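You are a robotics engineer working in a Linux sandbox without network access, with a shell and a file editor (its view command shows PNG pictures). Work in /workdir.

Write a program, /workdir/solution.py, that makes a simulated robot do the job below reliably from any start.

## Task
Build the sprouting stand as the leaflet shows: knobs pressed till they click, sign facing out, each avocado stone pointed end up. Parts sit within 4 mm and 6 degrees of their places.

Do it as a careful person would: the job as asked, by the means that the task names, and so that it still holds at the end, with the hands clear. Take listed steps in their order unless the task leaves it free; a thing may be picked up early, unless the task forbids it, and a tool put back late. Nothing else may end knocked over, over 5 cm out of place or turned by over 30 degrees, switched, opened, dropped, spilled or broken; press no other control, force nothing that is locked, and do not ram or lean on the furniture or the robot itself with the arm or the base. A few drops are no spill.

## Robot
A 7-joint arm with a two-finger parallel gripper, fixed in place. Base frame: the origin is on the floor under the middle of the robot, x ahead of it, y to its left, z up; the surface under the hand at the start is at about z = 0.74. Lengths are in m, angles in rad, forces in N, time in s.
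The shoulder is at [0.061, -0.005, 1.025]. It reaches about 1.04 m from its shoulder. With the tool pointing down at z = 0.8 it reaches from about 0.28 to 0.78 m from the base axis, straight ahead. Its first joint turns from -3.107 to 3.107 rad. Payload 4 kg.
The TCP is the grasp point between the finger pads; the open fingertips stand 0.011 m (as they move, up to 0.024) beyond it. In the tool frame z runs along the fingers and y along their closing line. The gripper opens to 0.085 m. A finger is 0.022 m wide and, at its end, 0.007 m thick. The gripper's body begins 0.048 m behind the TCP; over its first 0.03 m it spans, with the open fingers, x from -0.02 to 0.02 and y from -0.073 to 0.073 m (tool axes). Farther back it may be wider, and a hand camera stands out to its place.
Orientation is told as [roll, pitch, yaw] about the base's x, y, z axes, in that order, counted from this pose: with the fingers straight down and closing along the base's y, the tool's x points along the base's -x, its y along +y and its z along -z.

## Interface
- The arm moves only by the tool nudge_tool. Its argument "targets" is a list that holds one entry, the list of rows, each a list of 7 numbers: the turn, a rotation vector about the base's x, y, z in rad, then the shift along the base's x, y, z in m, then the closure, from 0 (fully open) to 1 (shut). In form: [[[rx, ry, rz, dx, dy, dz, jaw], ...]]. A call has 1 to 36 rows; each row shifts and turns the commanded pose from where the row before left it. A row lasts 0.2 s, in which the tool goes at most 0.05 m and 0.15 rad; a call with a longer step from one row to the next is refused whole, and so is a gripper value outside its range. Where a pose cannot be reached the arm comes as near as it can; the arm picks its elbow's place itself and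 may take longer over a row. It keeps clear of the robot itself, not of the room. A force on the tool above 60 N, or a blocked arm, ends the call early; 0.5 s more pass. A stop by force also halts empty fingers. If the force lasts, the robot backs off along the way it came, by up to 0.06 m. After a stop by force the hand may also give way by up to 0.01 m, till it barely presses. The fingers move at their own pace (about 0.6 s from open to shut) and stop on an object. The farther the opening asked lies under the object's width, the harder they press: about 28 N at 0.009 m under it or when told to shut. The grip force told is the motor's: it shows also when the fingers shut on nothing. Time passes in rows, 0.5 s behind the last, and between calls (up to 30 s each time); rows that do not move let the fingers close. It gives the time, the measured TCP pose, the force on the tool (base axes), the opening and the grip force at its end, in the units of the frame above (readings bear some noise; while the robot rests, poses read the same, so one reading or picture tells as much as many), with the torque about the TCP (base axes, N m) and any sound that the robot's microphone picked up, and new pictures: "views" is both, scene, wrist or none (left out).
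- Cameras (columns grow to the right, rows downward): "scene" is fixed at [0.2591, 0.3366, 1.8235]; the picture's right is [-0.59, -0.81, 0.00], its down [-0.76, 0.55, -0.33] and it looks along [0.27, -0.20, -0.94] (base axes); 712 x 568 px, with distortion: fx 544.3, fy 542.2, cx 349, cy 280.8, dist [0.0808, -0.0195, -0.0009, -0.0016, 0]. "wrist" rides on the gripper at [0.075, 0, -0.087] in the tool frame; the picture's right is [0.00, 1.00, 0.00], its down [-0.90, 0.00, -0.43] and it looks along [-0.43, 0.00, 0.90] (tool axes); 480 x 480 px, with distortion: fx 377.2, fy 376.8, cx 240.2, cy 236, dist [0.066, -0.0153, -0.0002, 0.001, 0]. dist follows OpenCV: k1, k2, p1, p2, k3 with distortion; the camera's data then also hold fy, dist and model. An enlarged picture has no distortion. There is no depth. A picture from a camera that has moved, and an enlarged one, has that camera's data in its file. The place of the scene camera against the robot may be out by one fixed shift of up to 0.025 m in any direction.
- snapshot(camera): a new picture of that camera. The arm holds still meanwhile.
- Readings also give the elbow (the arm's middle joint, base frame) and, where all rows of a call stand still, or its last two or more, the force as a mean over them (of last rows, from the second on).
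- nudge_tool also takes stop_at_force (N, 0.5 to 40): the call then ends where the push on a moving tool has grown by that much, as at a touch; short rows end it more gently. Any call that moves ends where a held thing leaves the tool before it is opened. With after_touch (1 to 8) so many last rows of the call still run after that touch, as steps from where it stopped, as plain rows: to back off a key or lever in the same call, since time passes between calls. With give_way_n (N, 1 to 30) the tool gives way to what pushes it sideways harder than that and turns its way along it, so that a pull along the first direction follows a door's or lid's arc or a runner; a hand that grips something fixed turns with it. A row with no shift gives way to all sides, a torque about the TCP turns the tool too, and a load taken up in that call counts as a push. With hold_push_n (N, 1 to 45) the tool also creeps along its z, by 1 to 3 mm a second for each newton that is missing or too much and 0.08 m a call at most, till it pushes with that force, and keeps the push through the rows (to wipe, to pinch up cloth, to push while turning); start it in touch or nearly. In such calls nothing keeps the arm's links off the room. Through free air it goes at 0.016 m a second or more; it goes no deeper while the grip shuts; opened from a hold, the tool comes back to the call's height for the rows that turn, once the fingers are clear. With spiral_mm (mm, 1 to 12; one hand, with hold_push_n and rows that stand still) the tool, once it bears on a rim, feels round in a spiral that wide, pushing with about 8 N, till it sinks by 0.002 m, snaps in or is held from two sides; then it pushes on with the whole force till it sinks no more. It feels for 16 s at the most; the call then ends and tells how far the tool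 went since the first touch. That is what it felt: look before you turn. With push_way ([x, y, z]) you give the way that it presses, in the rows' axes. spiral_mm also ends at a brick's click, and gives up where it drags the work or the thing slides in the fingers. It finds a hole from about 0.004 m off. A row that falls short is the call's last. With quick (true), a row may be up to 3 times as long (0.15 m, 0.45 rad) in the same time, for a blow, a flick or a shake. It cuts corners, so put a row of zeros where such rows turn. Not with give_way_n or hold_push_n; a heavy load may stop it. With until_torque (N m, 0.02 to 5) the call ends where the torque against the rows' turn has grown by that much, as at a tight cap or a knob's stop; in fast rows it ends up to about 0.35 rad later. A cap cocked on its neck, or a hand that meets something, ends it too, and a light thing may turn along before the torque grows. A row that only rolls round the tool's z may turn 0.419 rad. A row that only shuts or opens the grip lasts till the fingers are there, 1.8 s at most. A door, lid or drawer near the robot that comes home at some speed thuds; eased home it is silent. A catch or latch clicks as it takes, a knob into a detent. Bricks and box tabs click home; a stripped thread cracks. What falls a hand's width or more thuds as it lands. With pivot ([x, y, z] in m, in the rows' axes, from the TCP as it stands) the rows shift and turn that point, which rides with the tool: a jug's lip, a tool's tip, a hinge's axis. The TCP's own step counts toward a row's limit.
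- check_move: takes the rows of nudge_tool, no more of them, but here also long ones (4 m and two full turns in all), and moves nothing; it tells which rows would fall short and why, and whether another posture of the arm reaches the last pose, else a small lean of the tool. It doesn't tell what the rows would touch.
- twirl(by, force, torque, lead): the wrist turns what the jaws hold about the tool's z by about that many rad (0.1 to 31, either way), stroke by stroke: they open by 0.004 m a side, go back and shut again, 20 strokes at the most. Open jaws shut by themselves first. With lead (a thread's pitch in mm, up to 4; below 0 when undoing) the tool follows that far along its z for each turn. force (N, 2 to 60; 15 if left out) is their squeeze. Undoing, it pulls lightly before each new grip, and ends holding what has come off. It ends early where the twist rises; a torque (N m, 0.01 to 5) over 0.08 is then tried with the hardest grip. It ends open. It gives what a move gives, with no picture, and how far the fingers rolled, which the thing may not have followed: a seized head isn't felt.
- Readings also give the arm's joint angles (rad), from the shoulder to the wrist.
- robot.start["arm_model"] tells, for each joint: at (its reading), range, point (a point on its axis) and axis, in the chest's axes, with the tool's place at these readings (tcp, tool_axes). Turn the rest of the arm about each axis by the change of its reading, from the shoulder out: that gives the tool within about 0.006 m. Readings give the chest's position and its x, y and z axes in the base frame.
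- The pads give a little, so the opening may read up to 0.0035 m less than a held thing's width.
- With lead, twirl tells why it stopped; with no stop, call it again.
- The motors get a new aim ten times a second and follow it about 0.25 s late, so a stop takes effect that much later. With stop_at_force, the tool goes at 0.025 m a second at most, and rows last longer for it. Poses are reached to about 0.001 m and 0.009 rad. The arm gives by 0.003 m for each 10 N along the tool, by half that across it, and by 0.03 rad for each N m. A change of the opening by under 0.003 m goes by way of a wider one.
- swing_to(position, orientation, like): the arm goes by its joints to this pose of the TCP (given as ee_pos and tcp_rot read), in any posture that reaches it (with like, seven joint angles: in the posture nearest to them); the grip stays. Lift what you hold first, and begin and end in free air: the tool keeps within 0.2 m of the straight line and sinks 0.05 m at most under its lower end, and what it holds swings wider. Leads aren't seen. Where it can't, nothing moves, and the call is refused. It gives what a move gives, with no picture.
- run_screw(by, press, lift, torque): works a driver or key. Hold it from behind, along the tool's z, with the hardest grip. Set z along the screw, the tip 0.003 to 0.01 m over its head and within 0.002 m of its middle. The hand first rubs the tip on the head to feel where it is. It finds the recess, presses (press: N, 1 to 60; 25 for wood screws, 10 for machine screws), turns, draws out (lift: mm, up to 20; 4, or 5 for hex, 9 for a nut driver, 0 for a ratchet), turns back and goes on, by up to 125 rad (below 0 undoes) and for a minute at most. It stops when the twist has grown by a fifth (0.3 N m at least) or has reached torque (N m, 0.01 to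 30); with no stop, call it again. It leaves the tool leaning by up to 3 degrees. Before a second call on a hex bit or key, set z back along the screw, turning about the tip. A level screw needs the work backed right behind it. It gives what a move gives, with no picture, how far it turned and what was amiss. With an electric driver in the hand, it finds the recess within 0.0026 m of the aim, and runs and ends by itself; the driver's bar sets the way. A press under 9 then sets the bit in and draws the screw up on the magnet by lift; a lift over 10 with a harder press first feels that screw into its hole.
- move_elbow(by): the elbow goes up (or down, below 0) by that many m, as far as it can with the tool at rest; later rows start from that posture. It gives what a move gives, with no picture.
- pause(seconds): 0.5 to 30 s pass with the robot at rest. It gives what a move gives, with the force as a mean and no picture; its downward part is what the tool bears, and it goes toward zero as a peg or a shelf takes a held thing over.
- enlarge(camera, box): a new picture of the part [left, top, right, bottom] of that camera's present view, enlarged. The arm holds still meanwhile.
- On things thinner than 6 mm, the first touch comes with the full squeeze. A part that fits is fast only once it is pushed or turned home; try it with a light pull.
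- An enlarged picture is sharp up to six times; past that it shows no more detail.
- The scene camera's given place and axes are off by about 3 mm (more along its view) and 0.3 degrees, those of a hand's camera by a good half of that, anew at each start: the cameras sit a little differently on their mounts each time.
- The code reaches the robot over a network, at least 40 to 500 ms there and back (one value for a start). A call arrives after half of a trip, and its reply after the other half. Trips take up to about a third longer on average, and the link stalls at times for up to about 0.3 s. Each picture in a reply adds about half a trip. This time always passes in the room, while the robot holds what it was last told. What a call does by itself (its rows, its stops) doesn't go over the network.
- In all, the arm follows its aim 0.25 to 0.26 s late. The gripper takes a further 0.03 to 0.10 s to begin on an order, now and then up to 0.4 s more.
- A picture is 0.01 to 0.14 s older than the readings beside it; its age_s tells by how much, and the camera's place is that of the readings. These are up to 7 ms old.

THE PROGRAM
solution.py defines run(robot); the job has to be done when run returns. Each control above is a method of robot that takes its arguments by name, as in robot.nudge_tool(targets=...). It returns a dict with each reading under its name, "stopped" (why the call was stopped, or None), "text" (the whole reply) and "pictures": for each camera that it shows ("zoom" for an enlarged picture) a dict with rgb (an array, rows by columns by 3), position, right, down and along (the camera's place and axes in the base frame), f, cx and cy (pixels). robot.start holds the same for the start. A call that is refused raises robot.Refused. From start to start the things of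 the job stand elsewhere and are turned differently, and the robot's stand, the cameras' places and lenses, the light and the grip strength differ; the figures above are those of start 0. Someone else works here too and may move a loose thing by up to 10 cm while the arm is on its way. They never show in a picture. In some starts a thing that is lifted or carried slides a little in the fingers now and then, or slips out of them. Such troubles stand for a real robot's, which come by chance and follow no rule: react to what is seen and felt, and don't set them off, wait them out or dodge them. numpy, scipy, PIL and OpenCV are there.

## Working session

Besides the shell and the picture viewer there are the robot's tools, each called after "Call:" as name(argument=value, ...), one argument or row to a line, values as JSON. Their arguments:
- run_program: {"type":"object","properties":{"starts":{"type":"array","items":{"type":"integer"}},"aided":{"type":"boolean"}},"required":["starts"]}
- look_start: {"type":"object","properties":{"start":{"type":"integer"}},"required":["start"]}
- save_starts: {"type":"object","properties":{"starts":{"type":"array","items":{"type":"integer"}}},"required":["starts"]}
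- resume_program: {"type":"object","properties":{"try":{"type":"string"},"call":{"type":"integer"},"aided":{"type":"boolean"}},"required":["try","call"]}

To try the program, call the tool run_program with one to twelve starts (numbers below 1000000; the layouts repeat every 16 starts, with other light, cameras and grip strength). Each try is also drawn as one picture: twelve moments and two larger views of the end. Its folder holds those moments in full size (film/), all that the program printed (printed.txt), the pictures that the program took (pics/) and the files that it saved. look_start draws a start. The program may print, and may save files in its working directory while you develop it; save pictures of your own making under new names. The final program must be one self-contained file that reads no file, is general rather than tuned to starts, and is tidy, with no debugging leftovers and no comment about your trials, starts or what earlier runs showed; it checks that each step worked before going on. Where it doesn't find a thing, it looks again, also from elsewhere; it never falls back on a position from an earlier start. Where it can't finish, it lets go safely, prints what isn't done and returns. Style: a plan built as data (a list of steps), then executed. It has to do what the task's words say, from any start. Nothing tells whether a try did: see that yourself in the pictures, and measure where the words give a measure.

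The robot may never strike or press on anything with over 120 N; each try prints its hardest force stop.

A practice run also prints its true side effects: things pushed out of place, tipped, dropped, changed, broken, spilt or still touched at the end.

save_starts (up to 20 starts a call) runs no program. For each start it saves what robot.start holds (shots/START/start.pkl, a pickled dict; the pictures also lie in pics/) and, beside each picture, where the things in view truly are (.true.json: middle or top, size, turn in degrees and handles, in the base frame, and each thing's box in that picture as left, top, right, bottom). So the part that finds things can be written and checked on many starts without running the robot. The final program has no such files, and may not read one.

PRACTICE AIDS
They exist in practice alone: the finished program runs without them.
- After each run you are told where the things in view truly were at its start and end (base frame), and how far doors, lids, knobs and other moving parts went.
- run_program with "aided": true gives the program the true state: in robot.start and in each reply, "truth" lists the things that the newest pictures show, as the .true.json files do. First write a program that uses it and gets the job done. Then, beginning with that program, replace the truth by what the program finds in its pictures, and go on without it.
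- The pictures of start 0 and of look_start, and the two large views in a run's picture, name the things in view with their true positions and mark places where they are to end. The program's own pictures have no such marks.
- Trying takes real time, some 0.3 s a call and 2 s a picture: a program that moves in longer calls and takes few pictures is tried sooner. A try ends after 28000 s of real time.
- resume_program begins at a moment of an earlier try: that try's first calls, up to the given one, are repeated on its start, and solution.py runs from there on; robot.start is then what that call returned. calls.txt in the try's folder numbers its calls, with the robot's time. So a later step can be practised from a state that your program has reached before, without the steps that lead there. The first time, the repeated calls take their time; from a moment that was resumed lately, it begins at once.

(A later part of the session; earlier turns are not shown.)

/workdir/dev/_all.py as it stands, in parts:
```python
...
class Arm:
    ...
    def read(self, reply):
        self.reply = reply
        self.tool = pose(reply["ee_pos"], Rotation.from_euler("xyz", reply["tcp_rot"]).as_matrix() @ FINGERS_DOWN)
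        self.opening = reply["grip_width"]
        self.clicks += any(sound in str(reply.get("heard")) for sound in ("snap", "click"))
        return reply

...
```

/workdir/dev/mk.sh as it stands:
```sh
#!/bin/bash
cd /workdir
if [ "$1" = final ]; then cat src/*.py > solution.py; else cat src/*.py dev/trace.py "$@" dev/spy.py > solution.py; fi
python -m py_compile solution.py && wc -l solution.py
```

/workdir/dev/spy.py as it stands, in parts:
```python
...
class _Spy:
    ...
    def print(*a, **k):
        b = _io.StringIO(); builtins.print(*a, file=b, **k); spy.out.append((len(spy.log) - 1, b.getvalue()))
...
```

View /tmp/c.png

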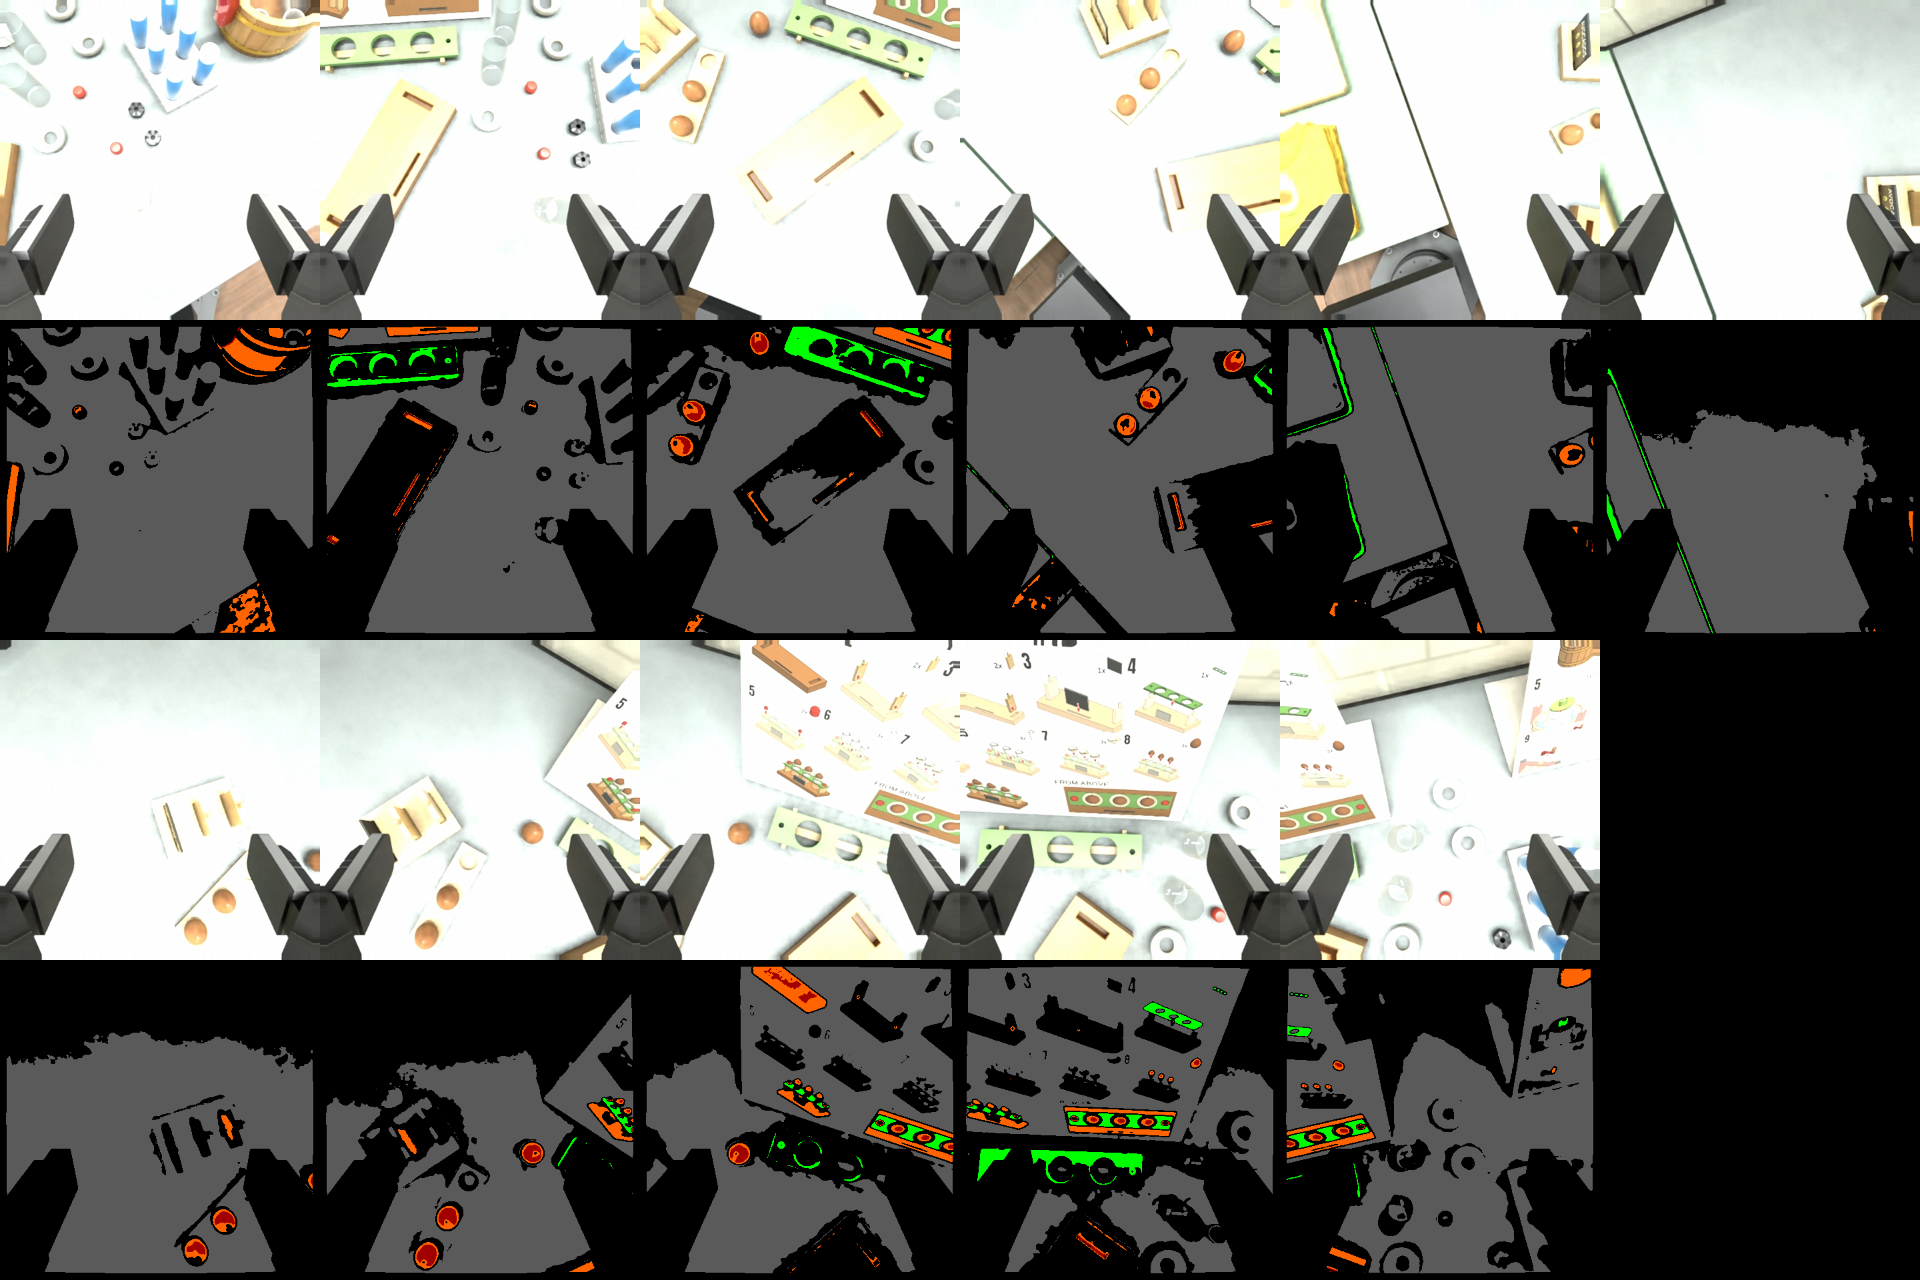

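```bash
cd /workdir/dev && cat > q58.py <<'EOF'
import glob,cv2,numpy as np,json,os
rows={}
for d in sorted(glob.glob('/workdir/runs/0*_start*')):
    if int(d.split('/')[-1][:3])<20: continue
    ps=sorted(glob.glob(d+'/pics/*_wrist.png'),key=lambda p:int(p.split('/')[-1].split('_')[0]))
    if len(ps)<12: continue
    a=[cv2.imread(p) for p in ps[:6]]
    rows[int(d.split('start')[-1])]=(np.median([np.median(x[:280,:,1]) for x in a[1:]]),np.mean([(x.min(axis=2)>250).mean() for x in a[1:]]),np.median(a[0][...,1]),a[0].mean(),ps[0].split('/')[-1],d.split('/')[-1])
r=sorted(rows.values(),key=lambda x:-x[0]); print(len(r))
for x in r[:10]+r[-5:]: print(x)
print(np.percentile([x[0] for x in r],[0,5,25,50,75,95,100]))
d='/workdir/runs/034_start205'
ps=sorted(glob.glob(d+'/pics/*.png'),key=lambda p:int(p.split('/')[-1].split('_')[0]))
print([(p.split('/')[-1][:-4],int(cv2.imread(p).mean())) for p in ps])
sel=ps[:2]+ps[13:17]+[ps[-1],ps[-3]]
cv2.imwrite('/tmp/c.png',np.vstack([np.hstack([cv2.resize(cv2.imread(p),(450,400)) for p in sel[i:i+4]]) for i in (0,4)]))
print(open(ps[1][:-4]+'.json').read())
EOF
rm -f /tmp/c.png; timeout 300 python q58.py
```

```text
92
(np.float64(255.0), np.float64(0.6194149305555554), np.float64(254.0), np.float64(221.56615740740742), '000_wrist.png', '034_start205')
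(np.float64(193.0), np.float64(0.016578993055555553), np.float64(193.0), np.float64(169.06494068287037), '000_wrist.png', '030_start133')
(np.float64(191.0), np.float64(0.0046770833333333334), np.float64(180.0), np.float64(152.53505787037037), '000_wrist.png', '032_start19')
(np.float64(188.0), np.float64(0.008085069444444443), np.float64(167.0), np.float64(147.78077980324073), '000_wrist.png', '028_start104')
(np.float64(188.0), np.float64(0.0053203125), np.float64(173.0), np.float64(149.375078125), '000_wrist.png', '031_start146')
(np.float64(185.0), np.float64(0.006393229166666667), np.float64(167.0), np.float64(146.59591145833335), '000_wrist.png', '027_start98')
(np.float64(183.0), np.float64(0.0008758680555555556), np.float64(158.0), np.float64(139.3821802662037), '000_wrist.png', '027_start95')
(np.float64(182.0), np.float64(8.680555555555556e-07), np.float64(172.0), np.float64(149.7378052662037), '000_wrist.png', '030_start132')
(np.float64(180.0), np.float64(0.0060807291666666674), np.float64(176.0), np.float64(155.36977864583332), '000_wrist.png', '029_start124')
(np.float64(179.0), np.float64(0.006131944444444445), np.float64(172.0), np.float64(149.91389901620371), '000_wrist.png', '028_start108')
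(np.float64(130.0), np.float64(0.0), np.float64(117.0), np.float64(93.80711950231482), '000_wrist.png', '032_start18')
(np.float64(125.0), np.float64(0.0), np.float64(115.0), np.float64(99.661328125), '000_wrist.png', '028_start103')
(np.float64(125.0), np.float64(0.0), np.float64(112.0), np.float64(102.99484953703704), '000_wrist.png', '031_start138')
(np.float64(124.0), np.float64(0.0), np.float64(118.0), np.float64(104.43040653935185), '000_wrist.png', '031_start145')
(np.float64(113.0), np.float64(0.0), np.float64(93.0), np.float64(81.46339409722222), '000_wrist.png', '034_start208')
[113.   131.1  144.   153.5  166.25 186.35 255.  ]
[('000_scene', 117), ('000_wrist', 221), ('004_wrist', 224), ('006_wrist', 225), ('009_wrist', 222), ('011_wrist', 222), ('014_wrist', 216), ('016_wrist', 219), ('019_wrist', 226), ('021_wrist', 215), ('024_wrist', 220), ('026_wrist', 215), ('029_wrist', 219), ('035_wrist', 161), ('039_wrist', 178), ('046_wrist', 197), ('053_wrist', 157), ('059_wrist', 180), ('067_wrist', 225), ('069_wrist', 224), ('072_wrist', 222), ('074_wrist', 218), ('078_wrist', 217), ('080_wrist', 220), ('082_wrist', 224), ('085_wrist', 199), ('087_wrist', 212), ('090_wrist', 223), ('092_wrist', 221), ('097_wrist', 154), ('102_wrist', 207), ('109_wrist', 170), ('116_wrist', 158), ('122_wrist', 176), ('129_wrist', 220), ('131_wrist', 221), ('133_wrist', 228), ('135_wrist', 220), ('139_wrist', 217), ('141_wrist', 224), ('143_wrist', 224), ('145_wrist', 216), ('148_wrist', 213), ('150_wrist', 223), ('152_wrist', 222), ('157_wrist', 218), ('159_wrist', 221), ('161_wrist', 224), ('163_wrist', 227), ('165_wrist', 224), ('168_wrist', 220), ('170_wrist', 226), ('172_wrist', 222), ('174_wrist', 226), ('176_wrist', 225), ('181_wrist', 201), ('185_wrist', 194), ('190_wrist',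 204), ('194_wrist', 192), ('198_wrist', 198), ('205_wrist', 224), ('207_wrist', 223), ('210_wrist', 224), ('212_wrist', 223), ('214_wrist', 217), ('216_wrist', 217), ('218_wrist', 217), ('220_wrist', 217), ('222_wrist', 220), ('225_wrist', 225), ('227_wrist', 219), ('232_wrist', 215), ('234_wrist', 225), ('237_wrist', 210), ('239_wrist', 222), ('241_wrist', 222), ('243_wrist', 221), ('245_wrist', 223), ('247_wrist', 224), ('250_wrist', 222), ('252_wrist', 226), ('257_wrist', 146), ('262_wrist', 192), ('266_wrist', 179), ('272_wrist', 161), ('277_wrist', 172)]
{"position": [0.3609, 0.0802, 1.1721], "right": [-0.0013, 1.0, -0.0007], "down": [0.9019, 0.0015, 0.4319], "along": [0.4319, -0.0, -0.9019], "f": 377.2, "cx": 240.2, "cy": 236.0, "fy": 376.8, "dist": [0.066, -0.0153, -0.0002, 0.001, 0], "model": "radial", "age_s": 0.132}
```

View /tmp/c.png

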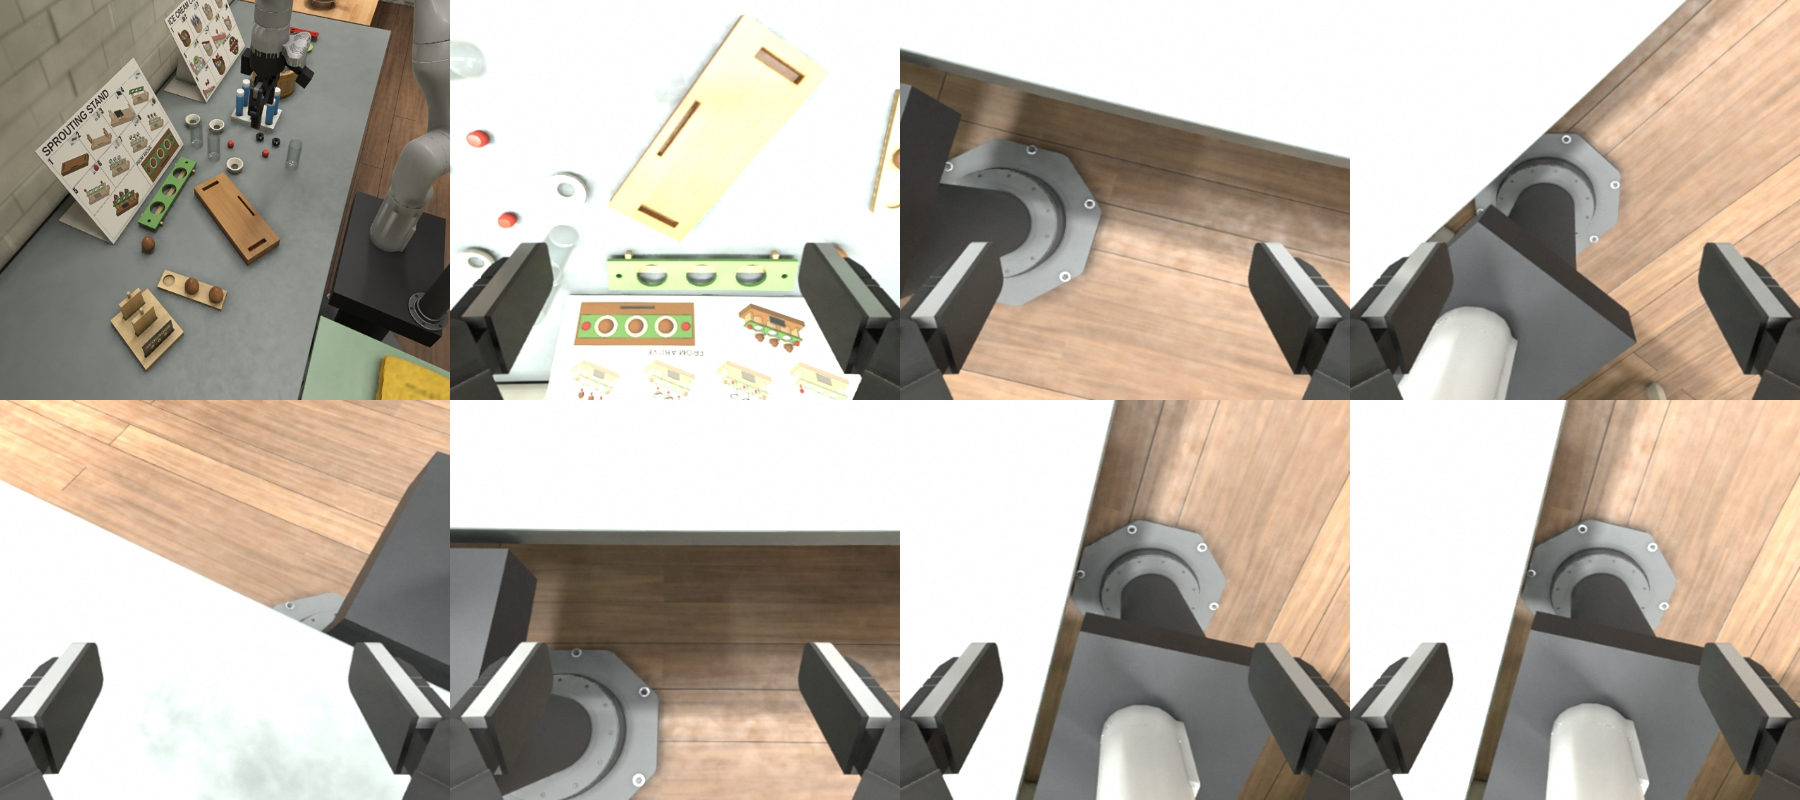

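Call:
look_start(
  start=205,
)

```text
clock: 0.0
ee_pos: [0.4358, 0.0808, 1.085]
tcp_rot: [0.0, -0.002, 0.0]
wrist_force: [0.3, -0.6, 1.5]
ft_torque: [0.0, 0.0, 0.0]
grip_width: 0.0852
grasp_force: 0.0
joint angles: [-0.677, 0.464, -1.368, 1.513, 0.457, 1.532, 2.454]
elbow: [0.1948, -0.1218, 1.4034]
chest position: [0.0, 0.0001, 1.0249]
chest axes: [[1.0, 0.0, 0.0], [0.0, 1.0, 0.0], [0.0, 0.0, 1.0]]
pictures: runs/035_start205/pics/000_scene.png, runs/035_start205/pics/000_wrist.png
```

```bash
cd /workdir; ls; ls runs | tail -20; ls runs/035_start205/pics; wc -l src/*.py
```

```text
__pycache__
dev
pics
runs
shots
solution.py
src
src_015
src_021
start0
tools_dump.py
033_start152
033_start153
033_start154
033_start155
033_start156
033_start157
033_start158
034_start200
034_start201
034_start202
034_start203
034_start204
034_start205
034_start206
034_start207
034_start208
034_start209
034_start210
034_start211
035_start205
000_scene.json
000_scene.png
000_wrist.json
000_wrist.png
   105 src/a_base.py
   170 src/b_arm.py
   155 src/c_shapes.py
   146 src/d_view.py
   165 src/e_fit.py
   156 src/f_find.py
   173 src/g_world.py
   241 src/h_grasp.py
    65 src/i_pilot.py
   345 src/j_eyes.py
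   288 src/k_build.py
  2009 total
```

View /workdir/runs/035_start205/pics/000_wrist.png

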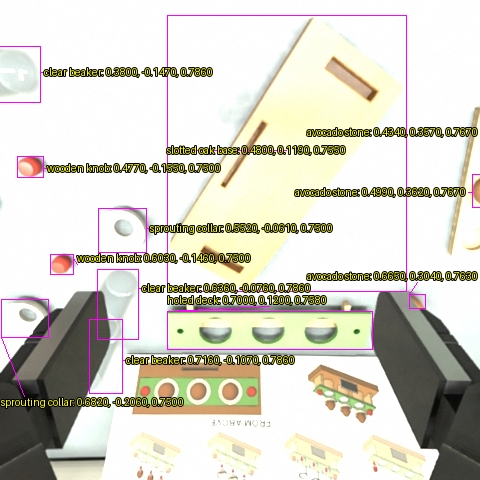

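```bash
cd /workdir; dev/mk.sh final; wc -l solution.py; cat src/a_base.py src/c_shapes.py src/d_view.py
```

```text
2009 solution.py
2009 solution.py
"""Builds the sprouting stand of the leaflet: end boards, sign, deck, knobs, beakers, collars, stones.

Poses are 4 x 4 matrices in the robot's base frame, lengths in m. A part's own frame has its origin in
the middle of its underside and z pointing up as the part sits in the finished stand.
"""
from dataclasses import dataclass, replace
from functools import cached_property, lru_cache, reduce
from itertools import product

import cv2
import numpy as np
from scipy import ndimage
from scipy.linalg import block_diag
from scipy.spatial import KDTree
from scipy.spatial.transform import Rotation

MM = 0.001
DEG = np.pi / 180
UP = np.array([0.0, 0.0, 1.0])
FINGERS_DOWN = np.diag([-1.0, 1.0, -1.0])


class Trouble(Exception):
    """A step did not go as it should."""


class Dropped(Trouble):
    """The held part has left the fingers."""


# ---------------------------------------------------------------- poses

def turn(vector):
    return cv2.Rodrigues(np.asarray(vector, float))[0]


def turn_of(matrix):
    return Rotation.from_matrix(matrix[:3, :3]).as_rotvec()


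def about_z(angle):
    return turn([0, 0, angle])


def about_y(angle):
    return turn([0, angle, 0])


def pose(position=(0, 0, 0), rotation=None):
    result = np.eye(4)
    result[:3, 3] = position
    if rotation is not None:
        result[:3, :3] = rotation
    return result


def inverse(frame):
    return pose(-frame[:3, :3].T @ frame[:3, 3], frame[:3, :3].T)


def apply(frame, points):
    return np.asarray(points) @ frame[:3, :3].T + frame[:3, 3]


def shifted(frame, shift):
    return pose(frame[:3, 3] + shift, frame[:3, :3])


def raised(frame, height):
    return shifted(frame, UP * height)


def unit(vectors):
    vectors = np.asarray(vectors, float)
    return vectors / np.maximum(np.linalg.norm(vectors, axis=-1, keepdims=True), 1e-12)


def length(vector):
    return float(np.linalg.norm(vector))


def wrap(angle):
    return (angle + np.pi) % (2 * np.pi) - np.pi


def heading(frame):
    return np.arctan2(frame[1, 0], frame[0, 0])


def angle_between(a, b):
    return float(np.arccos(np.clip(unit(a) @ unit(b), -1, 1)))


def aligning(a, b):
    """The smallest rotation that takes direction a to direction b."""
    axis = np.cross(a, b)
    if length(axis) < 1e-9:
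        return np.eye(3) if np.dot(a, b) > 0 else turn(np.pi * unit(np.cross(a, [0.6, 0.8, 0.1])))
    return turn(unit(axis) * angle_between(a, b))


def tool_axes(yaw, lean=0.0):
    """Fingers down, leaning about their closing line (above 0: camera on the upper side)."""
    return about_z(yaw) @ about_y(lean) @ FINGERS_DOWN



# ---------------------------------------------------------------- shapes

class Block:
    """A box, given in mm by its middle (x, y), its size (x, y) and the heights of its underside and top."""

    def __init__(self, at, size, heights):
        self.middle = np.array([*at, np.mean(heights)]) * MM
        self.half = np.array([*size, heights[1] - heights[0]]) * MM / 2

    def distance(self, points):
        return (np.abs(points - self.middle) - self.half).max(axis=-1)

    def corners(self):
        return self.middle + self.half * np.array(list(product((-1, 1), repeat=3)))

    def edges(self, eye, spacing):
        points, tangents = [], []
        for axis, along in enumerate(np.eye(3)):
            count = int(round(2 * self.half[axis] / spacing))
            steps = np.outer((np.arange(count) + 0.5) / max(count, 1), along) * 2 * self.half[axis]
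            for corner in self.corners():
                if corner[axis] < self.middle[axis]:
                    points.append(corner + steps)
                    tangents.append(np.tile(along, (count, 1)))
        return np.vstack(points), np.vstack(tangents)


class Lathe:
    """A convex turned body, given in mm by its (radius, height) outline from the bottom up."""

    def __init__(self, outline, at=(0, 0), creases=None):
        self.outline = np.array(outline, float) * MM
        self.at = np.array([*at, 0.0]) * MM
        self.creases = self.outline if creases is None else self.outline[list(creases)]
        sides = np.diff(self.outline, axis=0)
        self.normals = np.vstack([[0, -1], unit(sides[:, ::-1] * [1, -1]), [0, 1]])
        self.offsets = np.sum(self.normals * np.vstack([self.outline[:1], self.outline]), axis=1)
        self.arc = np.r_[0, np.cumsum(np.linalg.norm(sides, axis=1))]

    def distance(self, points):
        radius, height = np.hypot(points[..., 0] - self.at[0], points[..., 1] - self.at[1]), points[..., 2]
        return reduce(np.maximum, (radius * r + height * z - offset for (r, z), offset in zip(self.normals, self.offsets)))

    def corners(self):
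        return np.vstack([self.ring(r, z, np.arange(12) * np.pi / 6) for r, z in self.outline])

    def ring(self, radius, height, angles):
        return self.at + np.stack([radius * np.cos(angles), radius * np.sin(angles), height + 0 * angles], axis=-1)

    def edges(self, eye, spacing):
        """The creases, and the silhouette as it is seen from the eye."""
        points, tangents = [], []
        for radius, height in self.creases:
            angles = np.linspace(0, 2 * np.pi, max(6, int(2 * np.pi * radius / spacing)), endpoint=False)
            points.append(self.ring(radius, height, angles))
            tangents.append(np.stack([-np.sin(angles), np.cos(angles), 0 * angles], axis=-1))
        eye = eye - self.at
        arc = np.arange(0.05 * MM, self.arc[-1], 0.1 * MM)
        radius, height = (np.interp(arc, self.arc, values) for values in self.outline.T)
        slope = np.unwrap(np.arctan2(self.normals[1:-1, 1], self.normals[1:-1, 0]))
        slope = np.interp(arc, (self.arc[1:] + self.arc[:-1]) / 2, slope)
        facing = (radius - np.tan(slope) * (eye[2] - height)) / max(np.hypot(eye[0], eye[1]), 1e-6)
        on = np.abs(facing) < 1
        for side in (-1, 1) if on.sum() > 2 else ():
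            angles = np.arctan2(eye[1], eye[0]) + side * np.arccos(facing[on])
            curve = self.ring(radius[on], height[on], angles)
            normal = np.stack([np.cos(angles), np.sin(angles), np.tan(slope[on])], axis=-1)
            sight = unit(curve - self.at - eye)
            way = np.r_[0, np.cumsum(np.linalg.norm(np.cross(np.diff(curve, axis=0), sight[1:]), axis=1))]
            picks = np.unique(np.searchsorted(way, np.arange(min(spacing, way[-1]) / 2, way[-1], spacing)))
            points.append(curve[picks])
            tangents.append(unit(np.cross(normal[picks], sight[picks])))
        return np.vstack(points or [np.zeros((0, 3))]), np.vstack(tangents or [np.zeros((0, 3))])


class Shape:
    """Bodies less hollows."""

    def __init__(self, bodies, hollows=(), clear=False):
        self.bodies, self.hollows, self.clear = bodies, hollows, clear
        self.hull = np.vstack([body.corners() for body in bodies])
        low, high = self.hull.min(axis=0), self.hull.max(axis=0)
        self.middle, self.size = (low + high) / 2, high - low
        self.radius = np.linalg.norm(self.hull - self.middle, axis=1).max()
        self.round = all(isinstance(body, Lathe) for body in bodies)
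        step = min(np.prod(self.size) ** (1 / 3) / 14, 3 * MM)
        axes = [np.linspace(a + 0.2 * MM, b - 0.2 * MM, max(3, int((b - a) / step))) for a, b in zip(low, high)]
        grid = np.stack(np.meshgrid(*axes), axis=-1).reshape(-1, 3)
        depth = self.distance(grid)
        order = np.random.default_rng(0).permutation(len(grid))
        self.inside = grid[order][depth[order] < -min(2.5 * MM, self.size.min() / 5)][:60]
        self.skin = grid[order][(depth[order] < 0) & (depth[order] > -0.7 * step)][:900]

    def distance(self, points):
        result = reduce(np.minimum, (body.distance(points) for body in self.bodies))
        return reduce(np.maximum, (0.02 * MM - hollow.distance(points) for hollow in self.hollows), result)

    def hides(self, points, eye):
        """Which of the points have this shape on their line of sight (all in the shape's own frame)."""
        sight = unit(eye - points) + 1e-9
        ends = (self.middle + np.array([[[-0.5]], [[0.5]]]) * self.size - points) / sight
        enter, leave = np.maximum(ends.min(axis=0).max(axis=1), 0), ends.max(axis=0).min(axis=1)
        hidden = (leave > enter) & (not self.clear)
        steps = enter[hidden, None] + (leave - enter)[hidden, None] * np.linspace(0.14, 0.98, 12) ** 2
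        rays = points[hidden, None] + sight[hidden, None] * steps[..., None]
        hidden[hidden] = (self.distance(rays) < -0.04 * MM).any(axis=1)
        return hidden

    def edges(self, eye, spacing):
        """Points and tangents of the edges that the eye sees (all in the shape's own frame)."""
        pieces = [solid.edges(eye, spacing) for solid in (*self.bodies, *self.hollows)]
        points, tangents = (np.vstack(arrays) for arrays in zip(*pieces))
        seen = ~self.hides(points, eye) & (self.distance(points) < 0.1 * MM)
        return points[seen], tangents[seen]


SHAPES = {
    "base": Shape([Block((0, 0), (284, 112), (0, 30))],
                  [Block((x, 8), (14, 60), (12, 30)) for x in (-120, 120)] + [Block((0, -41.4), (85, 8), (12, 30))]),
    "board": Shape([Block((0, 0), (9.8, 55.8), (0, 70)), Lathe([(3.9, 70), (3.9, 87.3), (2.6, 90)], creases=[0, 2])]),
    "sign": Shape([Block((0, 0), (80, 4), (0, 58))]),
    "deck": Shape([Block((0, 0), (272, 58), (0, 8))],
                  [Lathe([(4.8, 0), (4.8, 8)], (x, 0)) for x in (-120, 120)]
                  + [Lathe([(23.1, 0), (23.1, 8)], (x, 0)) for x in (-72, 0, 72)]),
    "knob": Shape([Lathe([(8.9, 0), (10.85, 3), (10.85, 15), (8, 20.4)], creases=[0, 3])],
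                  [Lathe([(5.8, 0), (4.5, 3)], creases=[0])]),
    "beaker": Shape([Lathe([(20.5, 0), (21.8, 3), (21.8, 92)], creases=[1, 2]),
                     Lathe([(19.55, 91.9), (19.55, 92)], creases=[1])], clear=True),
    "beaker's foot": Shape([Lathe([(20.5, 0), (21.8, 3)]), Lathe([(19.55, 5.6), (19.55, 5.8)], creases=[1])], clear=True),
    "collar": Shape([Lathe([(18.8, 0), (18.8, 8.2)]), Lathe([(26.4, 8.2), (27, 20)])],
                    [Lathe([(12.45, 0), (12.45, 8)], creases=[0]), Lathe([(12.45, 8), (23.4, 20)])]),
    "stone": Shape([Lathe([(5, 0), (8.6, 1.2), (12.9, 4), (16.2, 8), (18.3, 13), (19, 18), (18.5, 23), (16.9, 28),
                           (14.5, 33), (11.1, 38), (7, 42), (3.3, 44.8), (0.8, 46)], creases=[])]),
    "rack": Shape([Block((0, 0), (143, 110), (0, 17))],
                  [Block((x, 0), (14, 60), (5, 17)) for x in (1.7, 51.7)] + [Block((-50.1, 0), (8, 85), (5, 17))]),
}


HAND_BLOCKS = [Block((0, 0), (40, 90), (-92, -48)), Block((0, 0), (76, 76), (-200, -92)),
               Block((0, 0), (90, 90), (-350, -200)), Block((80, 0), (34, 34), (-117, -80)),
               Block((55, 0), (47, 90), (-170, -131)), Block((-46, 0), (22, 34), (-120, -75))]


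def finger_blocks(opening):
    """The fingers as boxes in the tool frame, the two pads first."""
    half, tip = opening / 2 / MM, fingertip(opening) / MM
    sizes = [(half + 3.5, (22, 7), (tip - 38, tip)), (half + 10.3, (16, 6.5), (tip - 38, tip - 5)),
             (half + 12, (28, 24), (tip - 46, tip - 36)), (half + 16, (28, 32), (tip - 55, tip - 43))]
    for share in (0.17, 0.5, 0.83):
        height = tip - 48 - share * (27 + tip)
        sizes += [(half + 26 + share * (36 - half), (28, 16), (height - 8, height + 8)),
                  (half + 10 + share * (5 - half), (38, 14), (height - 11, height + 4))]
    return [Block((0, side * y), size, heights) for y, size, heights in sizes for side in (-1, 1)]


# ---------------------------------------------------------------- pictures

NOMINAL_MOUNT = pose([0.075, 0, -0.0874], about_y(-np.arcsin(0.4313)) @ about_z(np.pi / 2))
FAINT = 0.006  # the contrast of an edge that only just shows
FINE = 256  # steps per grey level in which pictures are kept
TAN = ((0.07, 0.13, -1.2), (0.28, 0.50, 0.6))
COLOURS = {  # boxes of least and greatest log(red / green), log(green / blue) and log brightness, against the table's
    "table": [((-0.03, -0.03, -0.6), (0.03, 0.035, 0.3))],
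    "base": [((0.18, 0.15, -1.2), (0.38, 0.48, 0.35))],
    "board": [TAN, ((0.10, 0.25, -2.2), (0.36, 0.70, -0.4))],
    "rack": [TAN],
    "sign": [((-0.15, -0.15, -5.0), (0.25, 0.45, -0.85)), ((-0.04, -0.04, -1.0), (0.04, 0.05, -0.42))],
    "deck": [((-0.40, 0.15, -1.2), (-0.08, 0.70, 0.6))],
    "knob": [((0.38, -0.10, -2.0), (1.60, 0.26, 0.3))],
    "beaker": [((-0.04, -0.04, -0.5), (0.04, 0.045, 0.25))],
    "collar": [((0.02, 0.03, -0.35), (0.10, 0.18, 0.8)), ((-0.08, -0.16, 0.14), (0.10, 0.18, 0.8))],
    "stone": [((0.31, 0.26, -1.5), (0.60, 0.60, 0.0))],
}
BITS = {kind: np.uint16(1 << index) for index, kind in enumerate(COLOURS)}


class Camera:
    """The wrist camera: its place on the tool, and the colour of the table as a reference."""

    def __init__(self):
        self.mount = NOMINAL_MOUNT
        self.grey = None

    def balance(self, views):
        """Takes the commonest hue of these pictures for that of the table."""
        hues = np.vstack([view.logs()[view.free][::7, :2].copy() for view in views])
        self.grey = np.median(hues, axis=0)
        for spread in (0.1, 0.05, 0.03, 0.02):
            self.grey = np.median(hues[np.abs(hues - self.grey).max(axis=1) < spread], axis=0)


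class View:
    """One wrist picture, free of distortion, with the tool's pose and the pixels that the hand leaves free."""

    def __init__(self, camera, picture, tool, opening):
        self.camera, self.tool = camera, tool.copy()
        self.focal = np.array([picture["f"], picture.get("fy", picture["f"])])
        self.centre = np.array([picture["cx"], picture["cy"]])
        rows, columns = picture["rgb"].shape[:2]
        lens = np.array([[self.focal[0], 0, self.centre[0]], [0, self.focal[1], self.centre[1]], [0, 0, 1]])
        x, y = cv2.initUndistortRectifyMap(lens, np.array(picture.get("dist", np.zeros(5))), None, lens,
                                           (columns, rows), cv2.CV_32FC1)
        self.levels = cv2.remap(np.uint16(picture["rgb"]) * FINE, x, y, cv2.INTER_CUBIC, borderMode=cv2.BORDER_REPLICATE)
        covered = ((x < 1) | (y < 1) | (x > columns - 2) | (y > rows - 2)).astype(np.uint8)
        covered[[0, -1]] = covered[:, [0, -1]] = 1
        for block in finger_blocks(opening):
            local = apply(inverse(camera.mount), block.corners())
            pixels = local[:, :2] / np.maximum(local[:, 2:], 0.01) * self.focal + self.centre
            cv2.fillConvexPoly(covered, cv2.convexHull(np.round(pixels).astype(np.int32)), 1)
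        self.free = ndimage.distance_transform_edt(covered == 0) > 0.01 * self.focal[0]

    @property
    def rgb(self):
        return self.levels / np.float32(FINE)

    @property
    def eye(self):
        return self.tool @ self.camera.mount

    def project(self, points):
        eye = self.eye
        local = (eye[:3, :3].T @ (np.reshape(points, (-1, 3)) - eye[:3, 3]).T)
        pixels = local[:2] / np.maximum(local[2], 1e-3) * self.focal[:, None] + self.centre[:, None]
        return pixels.T.reshape(*np.shape(points)[:-1], 2)

    def cells(self, pixels):
        """Row and column of these pixels; those outside the picture fall on its rim, which is never free."""
        rows, columns = self.free.shape
        return (np.clip(pixels[..., 1] + 0.5, 0, rows - 1).astype(np.intp),
                np.clip(pixels[..., 0] + 0.5, 0, columns - 1).astype(np.intp))

    def shows(self, points):
        return self.free[self.cells(self.project(points))]

    def pixel_size(self, point):
        return length(point - self.eye[:3, 3]) / self.focal[0]

    def contrast(self, pixels, normals, offsets):
        """The relative change of colour per pixel across edges, at these offsets along their normals."""
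        steps = np.r_[offsets[0] - 0.5 * np.arange(4, 0, -1), offsets, offsets[-1] + 0.5 * np.arange(1, 5)]
        profile = 0
        for along in (-1.5, 0, 1.5):
            spots = (pixels + along * normals[:, ::-1] * [1, -1])[:, None] + steps[:, None] * normals[:, None]
            profile = profile + cv2.remap(self.levels, spots.astype(np.float32), None, cv2.INTER_CUBIC,
                                          borderMode=cv2.BORDER_REPLICATE) / np.float32(3 * FINE)
        slope = 2 * ndimage.gaussian_filter1d(profile, 1.3, axis=1, order=1)[:, 4:-4]
        return np.linalg.norm(slope, axis=2) / (np.linalg.norm(profile, axis=2).mean(axis=1, keepdims=True) + 60)

    def logs(self):
        red, green, blue = np.log(cv2.GaussianBlur(self.rgb, (0, 0), 1) + 6).transpose(2, 0, 1)
        return np.stack([red - green, green - blue, green], axis=-1)

    @cached_property
    def palette(self):
        """For each pixel, the bits of the kinds whose colour it has."""
        colours = self.logs() - np.r_[self.camera.grey, 0].astype(np.float32)
        table = self.free & (np.abs(colours[..., :2]).max(axis=2) < 0.03)
        colours[..., 2] -= np.median(colours[..., 2][table if table.mean() > 0.03 else self.free])
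        return sum(np.any([cv2.inRange(colours, *box) for box in boxes], axis=0) * self.free * BITS[kind]
                   for kind, boxes in COLOURS.items())

    def coloured(self, kind, cells=...):
        """Which of these cells, or of all pixels, have this kind's colour."""
        return self.palette[cells] & BITS[kind] > 0

    def shed(self):
        """Frees the memory of all that can be worked out again."""
        for name in ("palette", "edge_maps"):
            vars(self).pop(name, None)
        return self

    def changed_since(self, earlier, table):
        """The pixels that are not as in an earlier picture from about the same pose."""
        corners = np.mgrid[-0.1:0.2:0.2, -0.1:0.2:0.2, 0:1].reshape(3, -1).T + [*self.eye[:2, 3], table]
        warp = cv2.getPerspectiveTransform(*(np.float32(view.project(corners)) for view in (earlier, self)))
        old = cv2.warpPerspective(earlier.logs(), warp, self.free.shape[::-1], borderMode=cv2.BORDER_REPLICATE)
        new, near = self.logs(), np.ones((3, 3))
        new -= np.median((new - old)[self.free], axis=0)
        changed = np.maximum(new - cv2.dilate(old, near), cv2.erode(old, near) - new).max(axis=2) > 0.03
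        return ndimage.binary_dilation(ndimage.binary_opening(changed & self.free, near), near, 3) & self.free

    @cached_property
    def edge_maps(self):
        """For eight directions of the normal, how clearly an edge lies within two pixels, above the clutter, in %."""
        smooth = cv2.GaussianBlur(self.rgb, (0, 0), 0.8)
        across, down = (cv2.Sobel(smooth, -1, *order) / 8 for order in ((1, 0), (0, 1)))
        level = np.linalg.norm(cv2.GaussianBlur(self.rgb, (0, 0), 2), axis=2) + 60
        maps = []
        for angle in np.arange(8) * np.pi / 8:
            c, s = np.cos(angle), np.sin(angle)
            line = cv2.line(np.zeros((7, 7), np.float32), (round(3 - 3 * s), round(3 + 3 * c)),
                            (round(3 + 3 * s), round(3 - 3 * c)), 1)
            normal, tangent = (np.linalg.norm(cv2.filter2D(np.float32(a) * across + np.float32(b) * down, -1,
                                                           line / line.sum()), axis=2) for a, b in ((c, s), (-s, c)))
            contrast = np.maximum(normal - 1.5 * tangent, 0) / level
            near = cv2.dilate(contrast ** 2 / (contrast ** 2 + FAINT ** 2), np.ones((3, 3)))
            near = cv2.GaussianBlur(near, (0, 0), 1)
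            maps.append(np.int8(np.round(100 * (near - 0.8 * cv2.blur(near, (25, 25))) * self.free)))
        return np.stack(maps)
```

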